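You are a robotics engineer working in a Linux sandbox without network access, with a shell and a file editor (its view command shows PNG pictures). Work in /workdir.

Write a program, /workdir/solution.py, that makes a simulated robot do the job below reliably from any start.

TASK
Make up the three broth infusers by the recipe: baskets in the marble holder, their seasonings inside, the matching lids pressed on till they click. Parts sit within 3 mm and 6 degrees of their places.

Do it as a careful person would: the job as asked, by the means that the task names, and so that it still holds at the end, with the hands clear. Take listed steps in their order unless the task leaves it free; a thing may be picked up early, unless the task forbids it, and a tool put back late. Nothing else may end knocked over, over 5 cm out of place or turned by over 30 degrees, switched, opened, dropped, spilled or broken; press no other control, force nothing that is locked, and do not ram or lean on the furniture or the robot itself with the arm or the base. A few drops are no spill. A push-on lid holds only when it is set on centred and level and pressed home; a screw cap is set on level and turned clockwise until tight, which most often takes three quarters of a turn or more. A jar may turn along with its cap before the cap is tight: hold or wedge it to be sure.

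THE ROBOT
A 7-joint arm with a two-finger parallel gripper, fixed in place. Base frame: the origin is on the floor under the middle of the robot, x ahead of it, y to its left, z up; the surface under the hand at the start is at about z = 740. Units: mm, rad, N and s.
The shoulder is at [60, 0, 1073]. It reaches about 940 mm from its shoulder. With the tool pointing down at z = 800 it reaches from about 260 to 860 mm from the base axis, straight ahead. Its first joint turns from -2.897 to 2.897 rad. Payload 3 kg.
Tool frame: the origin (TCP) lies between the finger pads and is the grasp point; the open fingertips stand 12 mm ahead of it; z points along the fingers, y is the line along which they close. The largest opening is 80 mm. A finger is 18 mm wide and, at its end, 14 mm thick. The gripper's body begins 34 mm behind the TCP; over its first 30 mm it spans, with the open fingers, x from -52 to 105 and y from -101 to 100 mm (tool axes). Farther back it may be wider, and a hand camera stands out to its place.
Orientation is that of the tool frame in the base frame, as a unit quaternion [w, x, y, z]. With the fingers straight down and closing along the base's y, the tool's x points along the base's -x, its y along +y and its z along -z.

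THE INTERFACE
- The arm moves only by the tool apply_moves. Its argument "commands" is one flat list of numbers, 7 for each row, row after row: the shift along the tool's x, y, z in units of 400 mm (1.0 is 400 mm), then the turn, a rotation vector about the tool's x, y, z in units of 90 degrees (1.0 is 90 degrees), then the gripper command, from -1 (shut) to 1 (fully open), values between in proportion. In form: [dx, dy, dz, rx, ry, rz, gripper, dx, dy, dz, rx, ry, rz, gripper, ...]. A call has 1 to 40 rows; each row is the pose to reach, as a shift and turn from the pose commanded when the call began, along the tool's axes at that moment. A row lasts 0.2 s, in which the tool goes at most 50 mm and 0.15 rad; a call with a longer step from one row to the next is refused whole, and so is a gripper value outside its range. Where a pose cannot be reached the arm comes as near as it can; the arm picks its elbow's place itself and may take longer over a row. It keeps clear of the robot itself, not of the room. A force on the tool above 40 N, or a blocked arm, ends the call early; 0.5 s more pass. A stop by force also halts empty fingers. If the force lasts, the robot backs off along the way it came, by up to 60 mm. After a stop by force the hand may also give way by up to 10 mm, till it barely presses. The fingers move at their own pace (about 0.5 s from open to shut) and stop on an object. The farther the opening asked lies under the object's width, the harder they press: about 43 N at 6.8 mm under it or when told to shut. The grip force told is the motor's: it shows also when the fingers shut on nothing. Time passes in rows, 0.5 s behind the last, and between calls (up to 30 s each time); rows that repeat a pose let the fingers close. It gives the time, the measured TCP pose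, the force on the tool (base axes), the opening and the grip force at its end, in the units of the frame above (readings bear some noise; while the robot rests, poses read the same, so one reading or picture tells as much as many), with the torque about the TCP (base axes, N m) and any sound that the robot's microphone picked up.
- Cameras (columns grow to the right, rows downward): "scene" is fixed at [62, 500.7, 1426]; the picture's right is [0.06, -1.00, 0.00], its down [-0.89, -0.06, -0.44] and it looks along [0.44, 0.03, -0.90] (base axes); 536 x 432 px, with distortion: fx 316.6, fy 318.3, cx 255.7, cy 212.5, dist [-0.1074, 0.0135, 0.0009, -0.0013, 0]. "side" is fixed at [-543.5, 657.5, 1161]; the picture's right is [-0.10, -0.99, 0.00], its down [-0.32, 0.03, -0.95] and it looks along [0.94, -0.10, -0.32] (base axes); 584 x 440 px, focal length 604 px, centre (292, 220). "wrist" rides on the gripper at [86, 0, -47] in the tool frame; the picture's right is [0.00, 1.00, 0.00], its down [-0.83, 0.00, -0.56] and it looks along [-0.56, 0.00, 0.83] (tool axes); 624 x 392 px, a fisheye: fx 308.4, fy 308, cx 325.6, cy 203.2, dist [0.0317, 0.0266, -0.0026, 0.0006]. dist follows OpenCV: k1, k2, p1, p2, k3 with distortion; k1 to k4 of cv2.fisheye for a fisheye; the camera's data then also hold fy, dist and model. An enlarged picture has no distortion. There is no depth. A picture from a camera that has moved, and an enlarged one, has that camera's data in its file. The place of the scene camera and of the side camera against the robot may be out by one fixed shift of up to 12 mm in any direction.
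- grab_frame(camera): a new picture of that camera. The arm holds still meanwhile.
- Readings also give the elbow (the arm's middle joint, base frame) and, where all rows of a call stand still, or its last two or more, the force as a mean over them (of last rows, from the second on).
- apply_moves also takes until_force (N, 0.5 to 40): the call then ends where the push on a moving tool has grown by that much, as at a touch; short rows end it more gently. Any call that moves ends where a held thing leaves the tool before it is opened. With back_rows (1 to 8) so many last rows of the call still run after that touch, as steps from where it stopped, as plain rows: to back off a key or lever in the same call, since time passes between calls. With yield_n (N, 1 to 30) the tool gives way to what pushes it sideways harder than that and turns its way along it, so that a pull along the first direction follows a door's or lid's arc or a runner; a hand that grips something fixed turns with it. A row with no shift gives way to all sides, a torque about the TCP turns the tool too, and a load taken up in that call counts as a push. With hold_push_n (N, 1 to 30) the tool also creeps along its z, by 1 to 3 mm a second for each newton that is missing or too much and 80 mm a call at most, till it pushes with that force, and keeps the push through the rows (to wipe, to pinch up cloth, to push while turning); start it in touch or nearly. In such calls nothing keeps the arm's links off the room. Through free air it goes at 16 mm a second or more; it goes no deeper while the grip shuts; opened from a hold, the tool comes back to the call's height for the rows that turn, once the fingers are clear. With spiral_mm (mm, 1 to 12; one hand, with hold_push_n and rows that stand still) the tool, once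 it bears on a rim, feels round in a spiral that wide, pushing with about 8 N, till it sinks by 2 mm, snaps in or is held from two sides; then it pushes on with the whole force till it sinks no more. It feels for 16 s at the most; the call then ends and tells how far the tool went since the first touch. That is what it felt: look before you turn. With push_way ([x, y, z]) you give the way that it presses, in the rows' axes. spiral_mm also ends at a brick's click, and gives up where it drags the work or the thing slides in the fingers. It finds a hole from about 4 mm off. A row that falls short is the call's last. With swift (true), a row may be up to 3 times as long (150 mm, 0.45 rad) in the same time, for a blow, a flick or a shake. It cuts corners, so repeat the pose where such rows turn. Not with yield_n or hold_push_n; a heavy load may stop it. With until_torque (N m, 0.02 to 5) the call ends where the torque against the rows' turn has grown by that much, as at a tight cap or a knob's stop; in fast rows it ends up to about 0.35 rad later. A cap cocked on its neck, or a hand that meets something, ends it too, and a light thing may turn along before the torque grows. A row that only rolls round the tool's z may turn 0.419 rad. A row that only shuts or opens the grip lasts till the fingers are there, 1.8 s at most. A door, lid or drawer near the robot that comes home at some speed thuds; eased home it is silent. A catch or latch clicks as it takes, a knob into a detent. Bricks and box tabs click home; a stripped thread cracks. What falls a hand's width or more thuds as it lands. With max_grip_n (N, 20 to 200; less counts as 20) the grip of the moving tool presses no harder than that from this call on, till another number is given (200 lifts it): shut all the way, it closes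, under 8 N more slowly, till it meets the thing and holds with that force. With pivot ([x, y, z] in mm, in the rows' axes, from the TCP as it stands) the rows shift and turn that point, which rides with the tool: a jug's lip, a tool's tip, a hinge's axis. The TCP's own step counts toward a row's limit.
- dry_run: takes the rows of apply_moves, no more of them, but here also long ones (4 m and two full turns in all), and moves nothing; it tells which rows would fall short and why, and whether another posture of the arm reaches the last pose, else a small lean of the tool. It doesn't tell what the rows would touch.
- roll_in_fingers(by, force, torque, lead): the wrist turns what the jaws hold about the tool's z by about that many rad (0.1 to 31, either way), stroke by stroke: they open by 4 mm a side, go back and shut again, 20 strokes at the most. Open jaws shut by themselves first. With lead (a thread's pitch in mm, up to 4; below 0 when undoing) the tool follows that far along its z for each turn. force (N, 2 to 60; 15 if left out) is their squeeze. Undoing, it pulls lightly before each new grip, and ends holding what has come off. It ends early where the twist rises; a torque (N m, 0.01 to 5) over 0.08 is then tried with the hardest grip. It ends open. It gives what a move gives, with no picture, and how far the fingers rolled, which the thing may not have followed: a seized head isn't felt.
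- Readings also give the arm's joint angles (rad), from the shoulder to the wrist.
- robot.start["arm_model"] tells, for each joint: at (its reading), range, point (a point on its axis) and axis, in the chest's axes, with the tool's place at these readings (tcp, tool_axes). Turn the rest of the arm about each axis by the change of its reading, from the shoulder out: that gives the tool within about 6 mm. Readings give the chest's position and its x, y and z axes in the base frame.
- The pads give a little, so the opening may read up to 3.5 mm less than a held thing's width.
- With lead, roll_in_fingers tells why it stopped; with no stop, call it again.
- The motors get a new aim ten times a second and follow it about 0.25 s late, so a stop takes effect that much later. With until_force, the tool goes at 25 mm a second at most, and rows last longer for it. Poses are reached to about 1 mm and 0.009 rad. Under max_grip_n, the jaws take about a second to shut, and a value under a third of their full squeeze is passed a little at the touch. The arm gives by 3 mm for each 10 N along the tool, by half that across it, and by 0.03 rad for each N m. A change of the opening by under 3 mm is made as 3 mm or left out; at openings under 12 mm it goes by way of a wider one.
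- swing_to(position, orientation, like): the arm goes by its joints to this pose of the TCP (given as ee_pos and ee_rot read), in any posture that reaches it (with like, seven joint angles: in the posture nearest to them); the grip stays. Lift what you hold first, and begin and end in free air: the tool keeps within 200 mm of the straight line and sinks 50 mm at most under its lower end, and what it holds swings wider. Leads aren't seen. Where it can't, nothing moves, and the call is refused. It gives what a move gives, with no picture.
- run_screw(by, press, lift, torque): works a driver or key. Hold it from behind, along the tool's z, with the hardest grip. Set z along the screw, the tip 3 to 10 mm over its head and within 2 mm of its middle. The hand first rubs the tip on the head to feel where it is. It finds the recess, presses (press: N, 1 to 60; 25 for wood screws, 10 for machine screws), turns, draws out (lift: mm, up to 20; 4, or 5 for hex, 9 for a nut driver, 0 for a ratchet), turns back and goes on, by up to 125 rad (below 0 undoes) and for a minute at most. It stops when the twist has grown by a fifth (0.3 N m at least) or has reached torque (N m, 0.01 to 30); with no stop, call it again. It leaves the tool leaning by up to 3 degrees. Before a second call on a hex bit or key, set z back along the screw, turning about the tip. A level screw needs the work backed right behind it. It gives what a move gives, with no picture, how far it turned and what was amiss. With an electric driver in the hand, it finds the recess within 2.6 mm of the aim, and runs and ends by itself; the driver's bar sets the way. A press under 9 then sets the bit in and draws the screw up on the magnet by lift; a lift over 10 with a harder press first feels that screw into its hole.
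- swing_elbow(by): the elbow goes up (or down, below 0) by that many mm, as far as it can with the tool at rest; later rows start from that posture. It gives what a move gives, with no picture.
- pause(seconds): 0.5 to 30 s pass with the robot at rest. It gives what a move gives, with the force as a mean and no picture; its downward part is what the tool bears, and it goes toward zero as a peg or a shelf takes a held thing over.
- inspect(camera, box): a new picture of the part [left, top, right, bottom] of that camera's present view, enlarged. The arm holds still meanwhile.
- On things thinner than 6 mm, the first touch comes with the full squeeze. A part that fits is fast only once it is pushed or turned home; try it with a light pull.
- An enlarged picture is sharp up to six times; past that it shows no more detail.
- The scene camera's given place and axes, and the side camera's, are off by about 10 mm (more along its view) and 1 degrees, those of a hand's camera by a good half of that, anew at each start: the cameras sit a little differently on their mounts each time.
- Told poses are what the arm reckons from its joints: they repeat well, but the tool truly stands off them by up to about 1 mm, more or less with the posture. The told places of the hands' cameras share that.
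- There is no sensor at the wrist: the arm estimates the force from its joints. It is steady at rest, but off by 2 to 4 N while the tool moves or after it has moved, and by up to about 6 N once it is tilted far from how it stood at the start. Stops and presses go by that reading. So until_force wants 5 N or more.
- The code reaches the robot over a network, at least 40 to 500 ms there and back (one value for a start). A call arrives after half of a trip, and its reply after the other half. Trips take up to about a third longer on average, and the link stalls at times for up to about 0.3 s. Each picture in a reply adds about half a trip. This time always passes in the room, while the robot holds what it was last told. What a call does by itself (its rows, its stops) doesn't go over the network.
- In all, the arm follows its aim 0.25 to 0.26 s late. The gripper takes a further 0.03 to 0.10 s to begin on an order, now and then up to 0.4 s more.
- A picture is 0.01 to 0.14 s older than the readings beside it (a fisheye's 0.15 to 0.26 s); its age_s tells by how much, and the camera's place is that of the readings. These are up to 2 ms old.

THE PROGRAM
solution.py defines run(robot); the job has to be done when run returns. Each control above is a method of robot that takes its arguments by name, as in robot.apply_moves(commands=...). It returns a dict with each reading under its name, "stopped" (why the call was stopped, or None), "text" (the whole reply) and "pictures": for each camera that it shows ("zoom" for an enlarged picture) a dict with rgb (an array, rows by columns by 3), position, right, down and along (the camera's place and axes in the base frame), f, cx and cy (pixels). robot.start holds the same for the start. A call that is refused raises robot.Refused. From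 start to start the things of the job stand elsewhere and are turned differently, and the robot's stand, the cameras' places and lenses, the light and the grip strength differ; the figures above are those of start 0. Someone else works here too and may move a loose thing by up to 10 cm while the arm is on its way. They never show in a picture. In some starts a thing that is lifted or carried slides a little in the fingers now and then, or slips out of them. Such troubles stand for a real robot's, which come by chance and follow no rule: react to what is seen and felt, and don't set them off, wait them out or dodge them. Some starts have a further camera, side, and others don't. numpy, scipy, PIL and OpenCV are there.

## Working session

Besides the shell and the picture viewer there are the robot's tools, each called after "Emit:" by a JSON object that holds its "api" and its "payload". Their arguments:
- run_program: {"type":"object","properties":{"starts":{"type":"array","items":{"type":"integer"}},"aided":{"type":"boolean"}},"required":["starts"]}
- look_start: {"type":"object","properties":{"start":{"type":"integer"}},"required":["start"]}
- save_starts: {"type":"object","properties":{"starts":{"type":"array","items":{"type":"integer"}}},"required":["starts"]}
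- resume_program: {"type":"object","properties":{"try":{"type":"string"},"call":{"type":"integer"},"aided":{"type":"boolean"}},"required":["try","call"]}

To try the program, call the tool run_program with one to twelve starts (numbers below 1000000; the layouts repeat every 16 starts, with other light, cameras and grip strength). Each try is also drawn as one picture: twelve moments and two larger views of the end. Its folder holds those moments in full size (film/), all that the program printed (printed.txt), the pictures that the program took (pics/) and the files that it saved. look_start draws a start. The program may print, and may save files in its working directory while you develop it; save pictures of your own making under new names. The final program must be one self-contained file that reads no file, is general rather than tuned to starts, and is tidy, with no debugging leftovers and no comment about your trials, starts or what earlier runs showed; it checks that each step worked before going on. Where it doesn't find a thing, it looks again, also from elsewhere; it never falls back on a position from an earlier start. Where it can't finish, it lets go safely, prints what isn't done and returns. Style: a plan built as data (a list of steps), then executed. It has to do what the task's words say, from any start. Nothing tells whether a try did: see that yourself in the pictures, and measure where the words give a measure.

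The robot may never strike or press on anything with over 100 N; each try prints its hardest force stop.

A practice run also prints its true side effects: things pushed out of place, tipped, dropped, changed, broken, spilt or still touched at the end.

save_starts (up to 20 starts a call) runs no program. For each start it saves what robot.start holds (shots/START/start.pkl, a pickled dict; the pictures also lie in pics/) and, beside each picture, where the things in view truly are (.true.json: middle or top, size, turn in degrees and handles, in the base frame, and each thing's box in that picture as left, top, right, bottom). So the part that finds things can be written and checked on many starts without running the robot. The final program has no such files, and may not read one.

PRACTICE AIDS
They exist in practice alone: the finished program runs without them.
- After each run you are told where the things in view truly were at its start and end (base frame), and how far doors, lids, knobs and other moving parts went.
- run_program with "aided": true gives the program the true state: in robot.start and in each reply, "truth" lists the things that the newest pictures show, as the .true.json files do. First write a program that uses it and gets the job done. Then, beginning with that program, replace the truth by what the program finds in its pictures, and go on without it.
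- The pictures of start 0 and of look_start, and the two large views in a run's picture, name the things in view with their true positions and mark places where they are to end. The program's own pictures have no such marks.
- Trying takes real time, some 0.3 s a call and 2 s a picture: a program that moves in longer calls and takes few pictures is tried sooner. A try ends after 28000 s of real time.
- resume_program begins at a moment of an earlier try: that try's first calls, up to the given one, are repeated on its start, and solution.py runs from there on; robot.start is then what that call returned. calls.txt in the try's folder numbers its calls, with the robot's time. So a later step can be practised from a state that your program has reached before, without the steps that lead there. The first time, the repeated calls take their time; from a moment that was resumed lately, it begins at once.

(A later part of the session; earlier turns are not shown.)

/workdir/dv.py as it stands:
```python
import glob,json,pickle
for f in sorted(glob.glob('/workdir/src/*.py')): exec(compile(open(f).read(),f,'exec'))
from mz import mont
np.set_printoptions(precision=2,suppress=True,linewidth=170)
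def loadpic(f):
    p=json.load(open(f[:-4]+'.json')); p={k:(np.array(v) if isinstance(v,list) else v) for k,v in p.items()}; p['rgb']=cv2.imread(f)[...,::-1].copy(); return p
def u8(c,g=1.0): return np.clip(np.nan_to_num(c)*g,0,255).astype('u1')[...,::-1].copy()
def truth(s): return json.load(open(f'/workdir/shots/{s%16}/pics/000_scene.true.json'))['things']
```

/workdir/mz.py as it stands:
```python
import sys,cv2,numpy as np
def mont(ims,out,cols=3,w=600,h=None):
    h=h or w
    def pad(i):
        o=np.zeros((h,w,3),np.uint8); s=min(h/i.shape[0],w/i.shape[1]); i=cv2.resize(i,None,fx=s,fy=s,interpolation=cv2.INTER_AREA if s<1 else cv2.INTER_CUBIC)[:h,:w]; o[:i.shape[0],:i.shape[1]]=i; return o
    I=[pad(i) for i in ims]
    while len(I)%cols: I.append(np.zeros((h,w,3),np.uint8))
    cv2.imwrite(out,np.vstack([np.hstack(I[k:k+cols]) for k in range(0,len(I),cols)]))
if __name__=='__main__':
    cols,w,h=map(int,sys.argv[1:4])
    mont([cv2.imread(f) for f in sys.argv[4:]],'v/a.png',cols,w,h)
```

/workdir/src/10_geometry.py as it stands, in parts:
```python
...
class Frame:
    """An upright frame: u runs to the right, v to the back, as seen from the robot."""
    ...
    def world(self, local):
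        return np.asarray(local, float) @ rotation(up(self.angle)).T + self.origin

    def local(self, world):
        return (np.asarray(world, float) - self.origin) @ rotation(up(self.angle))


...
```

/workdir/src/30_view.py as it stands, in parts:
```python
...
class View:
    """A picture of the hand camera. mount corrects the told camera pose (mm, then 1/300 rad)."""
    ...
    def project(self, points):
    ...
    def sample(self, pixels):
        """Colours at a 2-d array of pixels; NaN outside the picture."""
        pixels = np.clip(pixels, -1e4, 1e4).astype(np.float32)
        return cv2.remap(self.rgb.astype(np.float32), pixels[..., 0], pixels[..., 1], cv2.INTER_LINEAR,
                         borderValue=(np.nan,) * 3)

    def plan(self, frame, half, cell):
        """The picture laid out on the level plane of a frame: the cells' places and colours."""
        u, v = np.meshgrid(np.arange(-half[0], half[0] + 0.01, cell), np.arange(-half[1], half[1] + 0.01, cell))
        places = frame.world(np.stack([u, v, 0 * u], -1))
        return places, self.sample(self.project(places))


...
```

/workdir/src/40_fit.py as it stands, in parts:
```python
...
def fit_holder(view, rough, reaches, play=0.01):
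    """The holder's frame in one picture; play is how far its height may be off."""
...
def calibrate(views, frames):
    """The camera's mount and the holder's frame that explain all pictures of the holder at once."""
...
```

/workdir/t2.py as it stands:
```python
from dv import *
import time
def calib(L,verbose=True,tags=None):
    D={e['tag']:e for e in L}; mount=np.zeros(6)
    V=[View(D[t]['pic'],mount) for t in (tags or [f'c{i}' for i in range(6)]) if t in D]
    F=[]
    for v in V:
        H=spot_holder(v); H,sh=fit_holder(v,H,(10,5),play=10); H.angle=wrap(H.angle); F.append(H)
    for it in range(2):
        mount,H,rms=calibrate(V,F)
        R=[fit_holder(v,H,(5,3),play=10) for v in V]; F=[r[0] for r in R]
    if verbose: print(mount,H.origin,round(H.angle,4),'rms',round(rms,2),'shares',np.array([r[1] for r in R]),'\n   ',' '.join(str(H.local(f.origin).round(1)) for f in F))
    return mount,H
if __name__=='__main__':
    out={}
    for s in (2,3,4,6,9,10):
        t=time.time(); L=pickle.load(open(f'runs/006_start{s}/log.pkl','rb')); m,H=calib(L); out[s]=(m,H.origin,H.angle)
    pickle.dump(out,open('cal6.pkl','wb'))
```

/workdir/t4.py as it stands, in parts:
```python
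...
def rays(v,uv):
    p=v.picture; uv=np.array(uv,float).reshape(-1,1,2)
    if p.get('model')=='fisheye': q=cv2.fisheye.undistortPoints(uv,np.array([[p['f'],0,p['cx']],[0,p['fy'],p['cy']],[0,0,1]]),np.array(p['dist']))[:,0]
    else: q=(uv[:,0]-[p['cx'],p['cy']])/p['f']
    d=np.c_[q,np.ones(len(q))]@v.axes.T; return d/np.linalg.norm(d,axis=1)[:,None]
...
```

```bash
cd /workdir && cat > t8.py <<'E'
from dv import *
import time
from t4 import rays
cal=pickle.load(open('cal6.pkl','rb')); ims=[]
def stereo(first,second):
    sift=cv2.SIFT_create(contrastThreshold=0.02)
    (ka,da),(kb,db)=(sift.detectAndCompute(cv2.cvtColor(v.rgb,cv2.COLOR_RGB2GRAY),None) for v in (first,second))
    pairs=[b for b,n in cv2.BFMatcher().knnMatch(da,db,k=2) if b.distance<0.8*n.distance]
    a=rays(first,[ka[p.queryIdx].pt for p in pairs]); b=rays(second,[kb[p.trainIdx].pt for p in pairs])
    n=np.cross(a,b); base=second.at-first.at; nn=(n*n).sum(1)
    d=(np.cross(base,b)*n).sum(1)/nn; gap=np.abs(n@base)/np.sqrt(nn)
    return (first.at+d[:,None]*a)[(gap<1.5)&(d>0)]
for s in (2,3,4,6,9,10):
    L={e['tag']:e for e in pickle.load(open(f'runs/006_start{s}/log.pkl','rb'))}; m,o,a=cal[s]; H=Frame(o,a)
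    V={t:View(e['pic'],m) for t,e in L.items()}
    allp=[]
    for pair in (('s1','c1f'),('c1f','c2f'),('c1f','bn'),('c2f','bd'),('c5f','bd'),('c4f','c5f'),None):
        t=time.time()
        if pair: P=H.local(stereo(V[pair[0]],V[pair[1]]))+[0,0,30]; allp.append(P)
        else: P=np.vstack(allp)
        Q=P[(P[:,1]>40)&(P[:,2]>35)&(P[:,2]<270)&(abs(P[:,0]+100)<300)]
        if len(Q)<5: print(s,pair,'few'); continue
        r=least_squares(lambda p:p[0]+p[1]*Q[:,0]+p[2]*Q[:,2]-Q[:,1],[80,0,.6],loss='cauchy',f_scale=2); p=r.x; ang=np.arctan(p[1]); lean=np.arctan(p[2]*np.cos(ang)); inl=abs(r.fun)<4
        C=Frame(H.world([0,p[0],-30]),H.angle+ang); U=C.local(H.world(Q[inl]-[0,0,30]))[:,0]
        print(s,pair,len(Q),inl.sum(),p[0].round(1),np.degrees([ang,lean]),np.array([U.min(),U.max()]),round(time.time()-t,1))
    u,w=np.meshgrid(np.arange(-400,200.),np.arange(200,-30,-1.)); X=C.world(np.stack([u,w*np.sin(lean),w*np.cos(lean)],-1))
    im=u8(V['c2f'].sample(V['c2f'].project(X)))
    for k in range(0,600,50): cv2.line(im,(k,220),(k,230),(0,255,255))
    for k in range(200,0,-50): cv2.line(im,(0,k),(10,k),(0,255,255))
    ims.append(im)
mont(ims,'v/a.png',3,600,230)
E
python t8.py
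```

```text
2 ('s1', 'c1f') 45 27 137.5 [-1.13 27.29] [-171.53  116.93] 0.1
2 ('c1f', 'c2f') 12 9 139.9 [-1.41 16.46] [-169.87   85.38] 0.1
2 ('c1f', 'bn') 12 9 125.3 [-1.46 30.52] [-69.24  80.22] 0.1
2 ('c2f', 'bd') few
2 ('c5f', 'bd') few
2 ('c4f', 'c5f') 23 20 126.7 [-2.86 27.66] [-287.18 -199.21] 0.1
2 None 94 51 131.5 [-0.78 30.2 ] [-285.45  117.03] 0.0
3 ('s1', 'c1f') 29 17 112.1 [-16.56  26.36] [-99.93  74.22] 0.1
3 ('c1f', 'c2f') 22 18 91.5 [-9.75 31.73] [-279.47   83.16] 0.1
3 ('c1f', 'bn') 8 6 89.6 [-11.25  29.26] [-283.81   41.56] 0.1
3 ('c2f', 'bd') few
3 ('c5f', 'bd') 10 8 93.9 [-9.44 31.93] [-230.8   -58.34] 0.1
3 ('c4f', 'c5f') 76 62 91.3 [-10.08  30.2 ] [-305.61   62.86] 0.1
3 None 146 92 92.3 [-10.17  29.82] [-305.51   76.37] 0.0
4 ('s1', 'c1f') 37 25 138.9 [-3.97 28.6 ] [-140.63  134.07] 0.1
4 ('c1f', 'c2f') few
4 ('c1f', 'bn') 29 29 137.7 [-3.01 31.43] [-99.78 124.03] 0.1
4 ('c2f', 'bd') few
4 ('c5f', 'bd') 5 5 142.0 [-2.88 28.52] [-235.21 -154.89] 0.1
4 ('c4f', 'c5f') 25 21 130.4 [-4.57 33.21] [-260.66 -156.21] 0.1
4 None 101 76 138.8 [-3.23 30.07] [-255.9   124.01] 0.0
6 ('s1', 'c1f') 33 14 84.2 [-4.87 33.07] [-131.3    50.18] 0.1
6 ('c1f', 'c2f') 58 51 73.7 [-0.92 29.8 ] [-330.43   67.62] 0.1
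6 ('c1f', 'bn') 15 15 74.2 [-0.64 30.15] [-293.66    0.64] 0.1
6 ('c2f', 'bd') few
6 ('c5f', 'bd') 8 7 78.0 [-3.64 26.39] [-155.47  -19.67] 0.1
6 ('c4f', 'c5f') 130 114 76.7 [-0.46 29.71] [-298.08   75.84] 0.1
6 None 247 190 75.9 [-0.44 30.02] [-330.     75.85] 0.0
9 ('s1', 'c1f') 39 14 74.2 [ 0.49 30.92] [-305.36   29.82] 0.1
9 ('c1f', 'c2f') 48 45 66.3 [-4.09 29.42] [-317.81   48.55] 0.1
9 ('c1f', 'bn') 20 19 63.9 [-4.58 29.97] [-320.51   26.3 ] 0.1
9 ('c2f', 'bd') few
9 ('c5f', 'bd') few
9 ('c4f', 'c5f') 93 82 65.8 [-4.76 29.58] [-319.78   34.32] 0.1
9 None 207 151 64.8 [-4.47 30.2 ] [-320.39   48.12] 0.0
10 ('s1', 'c1f') 34 22 108.0 [ 6.47 28.75] [-291.47   76.97] 0.1
10 ('c1f', 'c2f') 65 59 101.4 [ 6.01 30.05] [-296.97   85.81] 0.1
10 ('c1f', 'bn') 96 89 101.4 [ 5.59 30.26] [-305.93   76.21] 0.1
10 ('c2f', 'bd') 31 31 102.9 [ 5.67 29.65] [-298.77  -50.79] 0.1
10 ('c5f', 'bd') 35 34 107.4 [ 6.39 28.61] [-306.8   -96.02] 0.1
10 ('c4f', 'c5f') 132 116 103.1 [ 5.32 29.14] [-299.36   62.  ] 0.1
10 None 393 339 102.7 [ 5.72 29.61] [-306.82   99.38] 0.0
```

View /workdir/v/a.png

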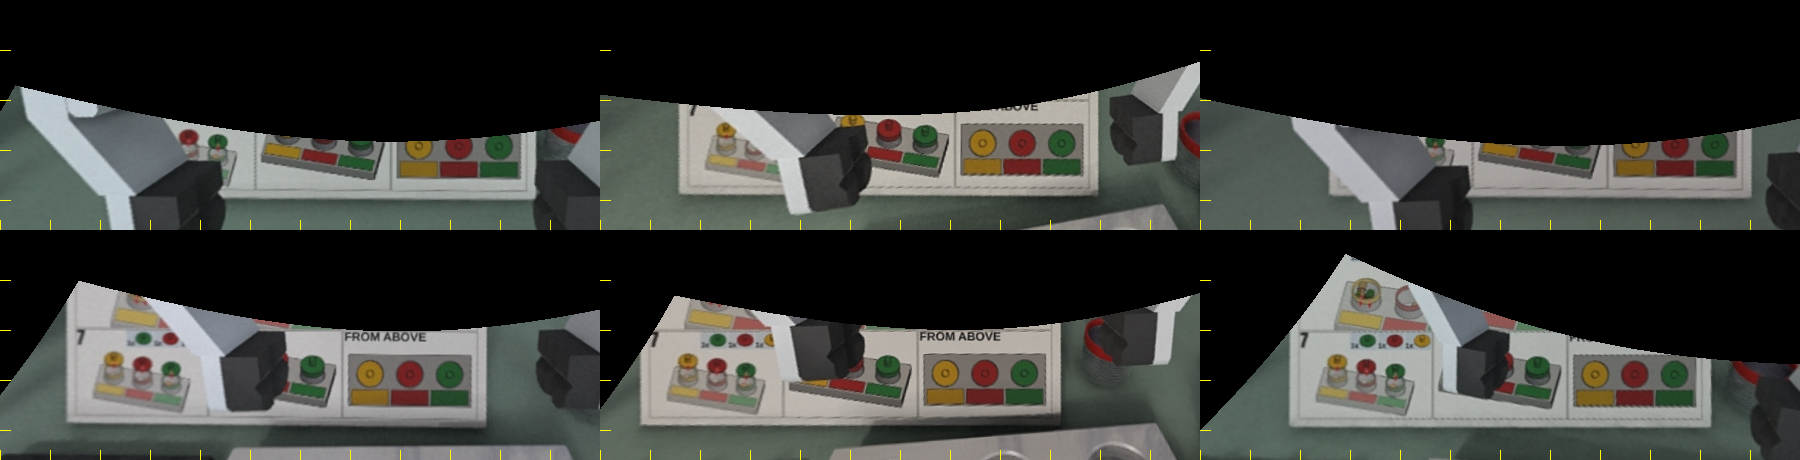

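```bash
cd /workdir && cat > t9.py <<'E'
from dv import *
cal=pickle.load(open('cal6.pkl','rb')); ims=[]
N={'bouillon cube':'cube','ginger chunk':'ginger','lime chunk':'lime','spring onion chunk':'spring onion','small peeled clove':'garlic','lemongrass chunk':'lemongrass','red cherry pepper':'chilli','carrot chunk':'carrot','mushroom cap':'mushroom','small shallot':'shallot'}
def feat(c,w):
    l=np.log((c+4)/(w+4)); return np.stack([l[...,0]-l[...,1],l[...,2]-l[...,1],l.mean(-1)],-1)
if __name__=='__main__':
  A={}
  for s in (2,3,4,6,9,10):
    L={e['tag']:e for e in pickle.load(open(f'runs/006_start{s}/log.pkl','rb'))}; m,o,a=cal[s]; H=Frame(o,a)
    V={t:View(e['pic'],m) for t,e in L.items()}
    W=[np.nanmedian(V[t].sample(V[t].project(H.world([[[u,v,0] for u in (-132,-46,46,132) for v in range(-28,40,4)]]))),(0,1)) for t in ('c0','c1','c2','c3','c4','c5')]
    w=np.median(W,0); print(s,np.array(W).mean(1).round(),w)
    for tag in ('bdz','bnz'):
        v=V[tag]; T=truth(s); car=[t for t in T if 'carrot' in t['name']][0]; B=Frame(np.r_[car['centre'][:2],752],np.radians(car['yaw']))
        for t in T:
            if t['name'] in N:
                c=v.plan(Frame(np.array(t['centre']),0),(5,5),1)[1]; A.setdefault(N[t['name']],[]).append(np.nanmedian(feat(c,w),(0,1)))
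        c=v.sample(v.project(B.world([[[u,vv,0] for u in (-30,30) for vv in (-60,0,60,120)]]))); A.setdefault('board',[]).append(np.nanmedian(feat(c,w),(0,1)))
        c=v.plan(B,(80,90),1)[1].reshape(-1,3); c=c[~np.isnan(c[:,0])]; A.setdefault('label',[]).append(np.median(feat(c[c.mean(1)>np.percentile(c.mean(1),90)],w),0))
        c=v.sample(v.project(B.world([[[u,vv,-12] for u in (-115,-125) for vv in range(-60,100,10)]]))); A.setdefault('table',[]).append(np.nanmedian(feat(c,w),(0,1)))
    f=feat(cv2.GaussianBlur(V['bd'].rgb,(0,0),1).astype(float),w); ims.append(u8(np.stack([128+f[...,0]*400,200+f[...,2]*130,128+f[...,1]*400],-1)))
  for k,x in A.items(): x=np.array(x); print(k.ljust(13),np.nanmedian(x,0),np.nanstd(x,0))
  mont(ims,'v/a.png',3,624,392)
E
python t9.py
```

```text
2 [143. 135. 140. 140. 133. 136.] [135.73 139.17 138.5 ]
3 [137. 142. 134. 136. 130. 149.] [141.   136.87 132.07]
4 [122. 127. 135. 119. 130. 117.] [126.75 123.03 124.  ]
6 [159. 161. 161. 149. 161. 161.] [160.84 159.25 161.32]
9 [139. 136. 138. 150. 143. 134.] [143.76 137.46 133.67]
10 [133. 132. 135. 133. 127. 124.] [131.57 133.44 132.46]
cube          [ 0.33 -0.67 -0.87] [0.01 0.03 0.1 ]
ginger        [ 0.16 -0.27 -0.32] [0.   0.01 0.04]
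lime          [-0.28 -1.12 -1.06] [0.01 0.03 0.09]
spring onion  [-0.56 -0.63 -1.14] [0.02 0.03 0.08]
garlic        [ 0.02 -0.08  0.07] [0.  0.  0.1]
lemongrass    [ 0.02 -0.38 -0.12] [0.   0.01 0.22]
chilli        [ 1.4  -0.18 -1.15] [0.07 0.04 0.06]
carrot        [ 0.64 -1.04 -0.68] [0.08 0.11 0.11]
mushroom      [ 0.33 -0.23 -1.29] [0.02 0.03 0.06]
shallot       [ 0.61  0.52 -0.71] [0.01 0.02 0.04]
board         [-0.03  0.07 -1.19] [0.01 0.01 0.07]
label         [ 0.01 -0.06  0.15] [0.   0.01 0.03]
table         [-0.15 -0.08 -0.32] [0.   0.   0.03]
```

View /workdir/v/a.png

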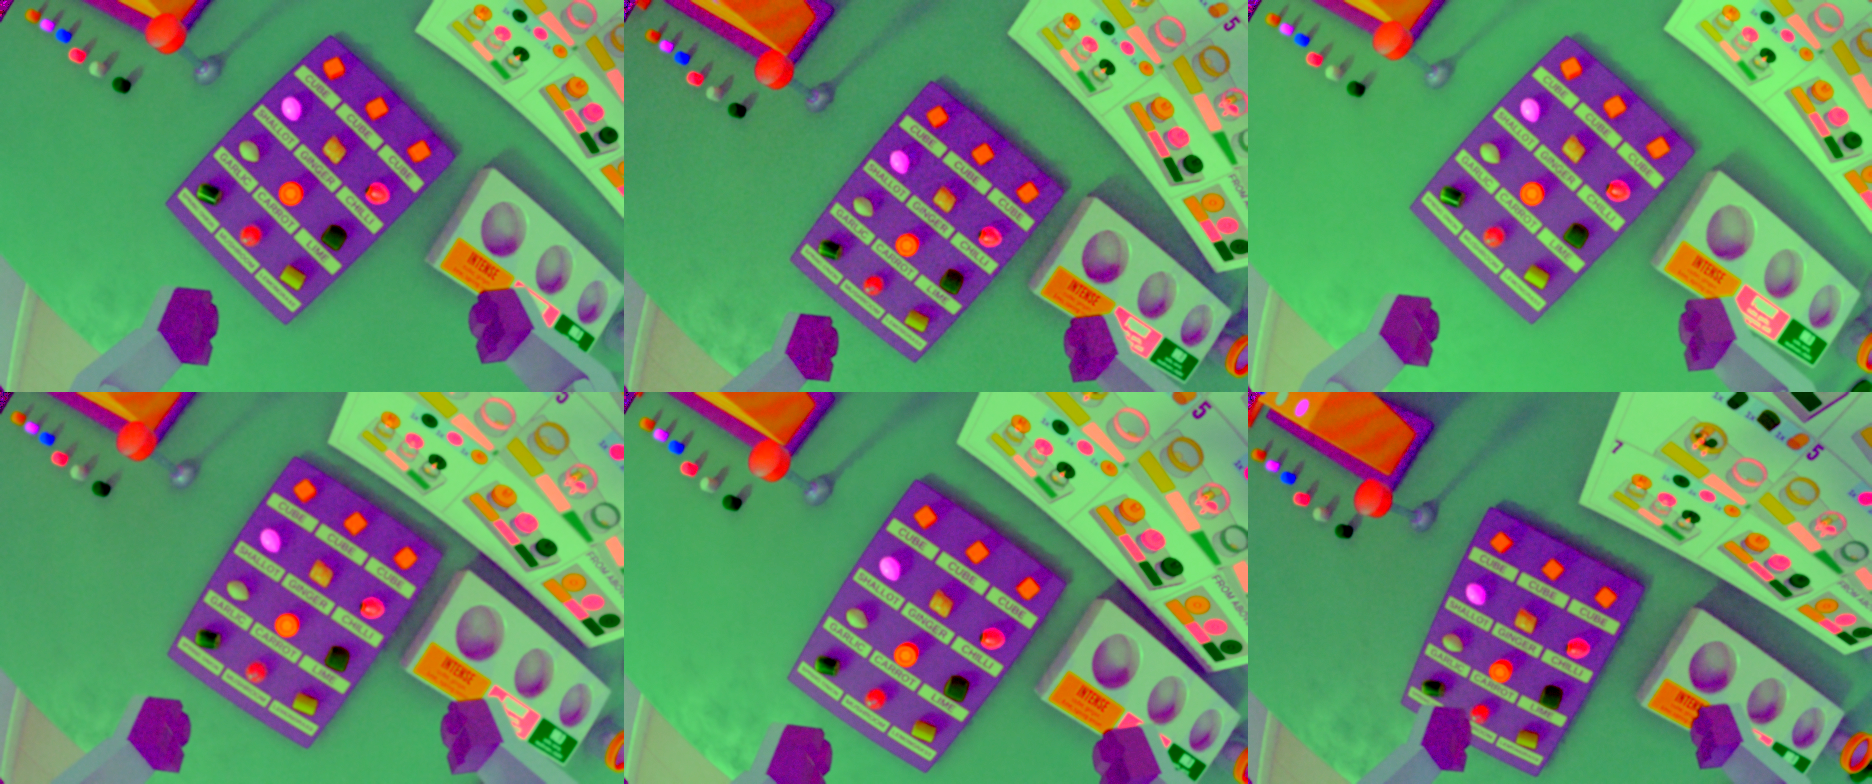

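```bash
cd /workdir && cat > t10.py <<'E'
from dv import *
from t9 import N
cal=pickle.load(open('cal6.pkl','rb')); ims=[]
for s,tag in ((6,'bdz'),(6,'bnz'),(9,'bdz'),(9,'c1f')):
    L={e['tag']:e for e in pickle.load(open(f'runs/006_start{s}/log.pkl','rb'))}; m,o,a=cal[s]
    v=View(L[tag]['pic'],m); T=[t for t in truth(s) if t['name'] in N]; T=sorted(T,key=lambda t:t['name'])[2:]
    for t in T: ims.append(u8(v.plan(Frame(np.array(t['centre']),np.radians(t['yaw'])),(20,20),0.25)[1],1.4)[::-1])
mont(ims[:30],'v/a.png',10,160,160)
E
python t10.py
```

```text
(no output)
```

View /workdir/v/a.png

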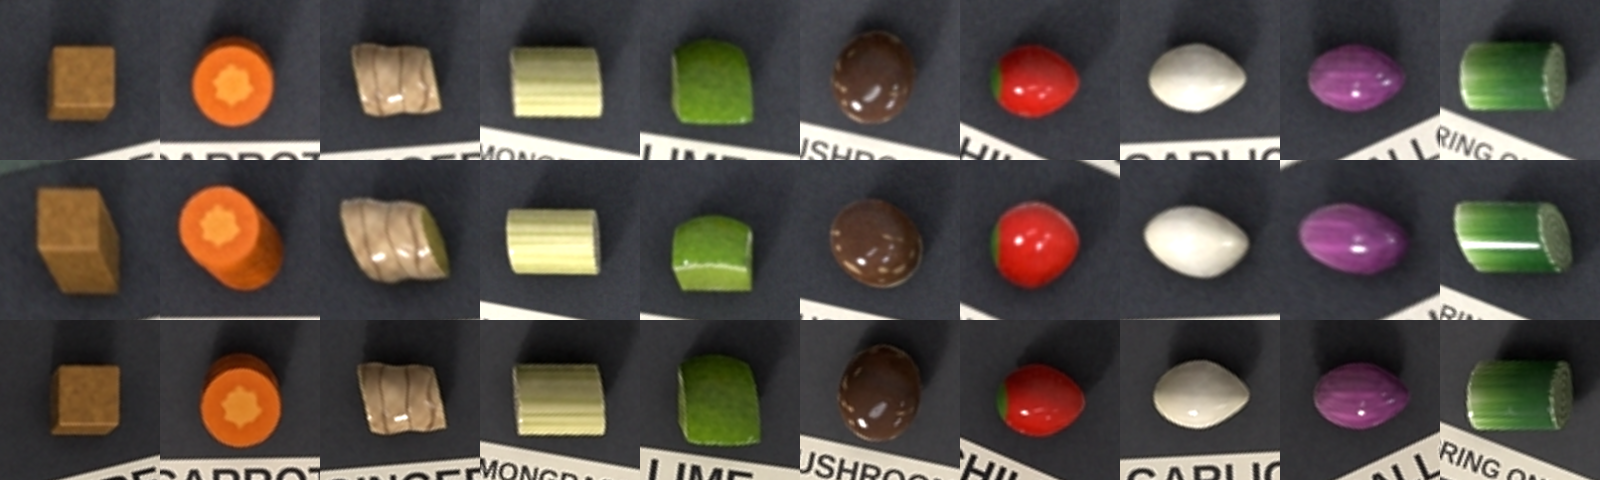

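```bash
cd /workdir && cat > t11.py <<'E'
from t2 import *
cal=pickle.load(open('cal6.pkl','rb'))
def calib2(V,H):
    F=[fit_holder(v,H,(6,3),play=10)[0] for v in V]
    for it in range(2):
        mount,H,rms=calibrate(V,F); F=[fit_holder(v,H,(5,3),play=10)[0] for v in V]
    return mount,H,rms
for s in (2,3,9):
    m,o,a=cal[s]
    for sh in (0,-0.5,0.5):
        L={e['tag']:e for e in pickle.load(open(f'runs/006_start{s}/log.pkl','rb'))}
        for e in L.values(): e['pic']['cx']+=sh; e['pic']['cy']+=sh
        for suf in ('','f'):
            mm,H,rms=calib2([View(L[f'c{i}{suf}']['pic'],m) for i in range(6)],Frame(o,a))
            print(s,sh,suf.ljust(1),mm,H.origin,round(H.angle,4),round(rms,2))
E
python t11.py
```

```text
2 0   [-5.99  6.52 11.32 -1.84 -1.   -1.43] [726.71 109.9  770.1 ] -1.5777 0.31
2 0 f [-5.01  6.15 10.41 -2.72 -1.59  0.31] [726.68 109.6  770.03] -1.5843 0.15
2 -0.5   [-6.06  6.48 11.34 -1.63 -1.17 -1.44] [726.7 109.9 770.1] -1.5776 0.31
2 -0.5 f [-5.14  6.03 10.43 -2.36 -1.94  0.26] [726.67 109.61 770.03] -1.5841 0.15
2 0.5   [-5.92  6.56 11.3  -2.04 -0.83 -1.42] [726.71 109.9  770.1 ] -1.5778 0.31
2 0.5 f [-4.89  6.28 10.39 -3.08 -1.23  0.36] [726.68 109.59 770.03] -1.5845 0.15
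3 0   [ 0.63 -5.01  1.32  0.74 -1.32  1.29] [436.65 589.93 769.99] -0.7969 0.29
3 0 f [ 0.39 -4.49  0.32  0.72 -0.62  0.69] [436.54 589.94 770.  ] -0.7949 0.13
3 -0.5   [ 0.55 -5.06  1.35  0.94 -1.48  1.26] [436.65 589.93 769.98] -0.7968 0.29
3 -0.5 f [ 0.25 -4.61  0.34  1.1  -0.97  0.64] [436.53 589.94 770.  ] -0.7946 0.13
3 0.5   [ 0.71 -4.96  1.29  0.55 -1.16  1.32] [436.65 589.93 769.99] -0.797 0.29
3 0.5 f [ 0.52 -4.36  0.3   0.35 -0.27  0.76] [436.54 589.94 770.  ] -0.7952 0.14
9 0   [-3.77 -3.91 18.06  2.47 -1.67 -1.48] [436.19 590.73 770.06] -0.7954 0.16
9 0 f [-3.15 -3.96 16.97  1.9  -1.76 -0.39] [436.1  590.56 770.04] -0.7993 0.09
9 -0.5   [-3.85 -3.97 18.07  2.65 -1.82 -1.48] [436.19 590.73 770.06] -0.7953 0.16
9 -0.5 f [-3.28 -4.09 16.98  2.25 -2.12 -0.44] [436.1  590.56 770.04] -0.7991 0.08
9 0.5   [-3.68 -3.86 18.04  2.29 -1.52 -1.47] [436.19 590.73 770.06] -0.7955 0.16
9 0.5 f [-3.02 -3.83 16.95  1.55 -1.41 -0.33] [436.11 590.55 770.04] -0.7995 0.09
```

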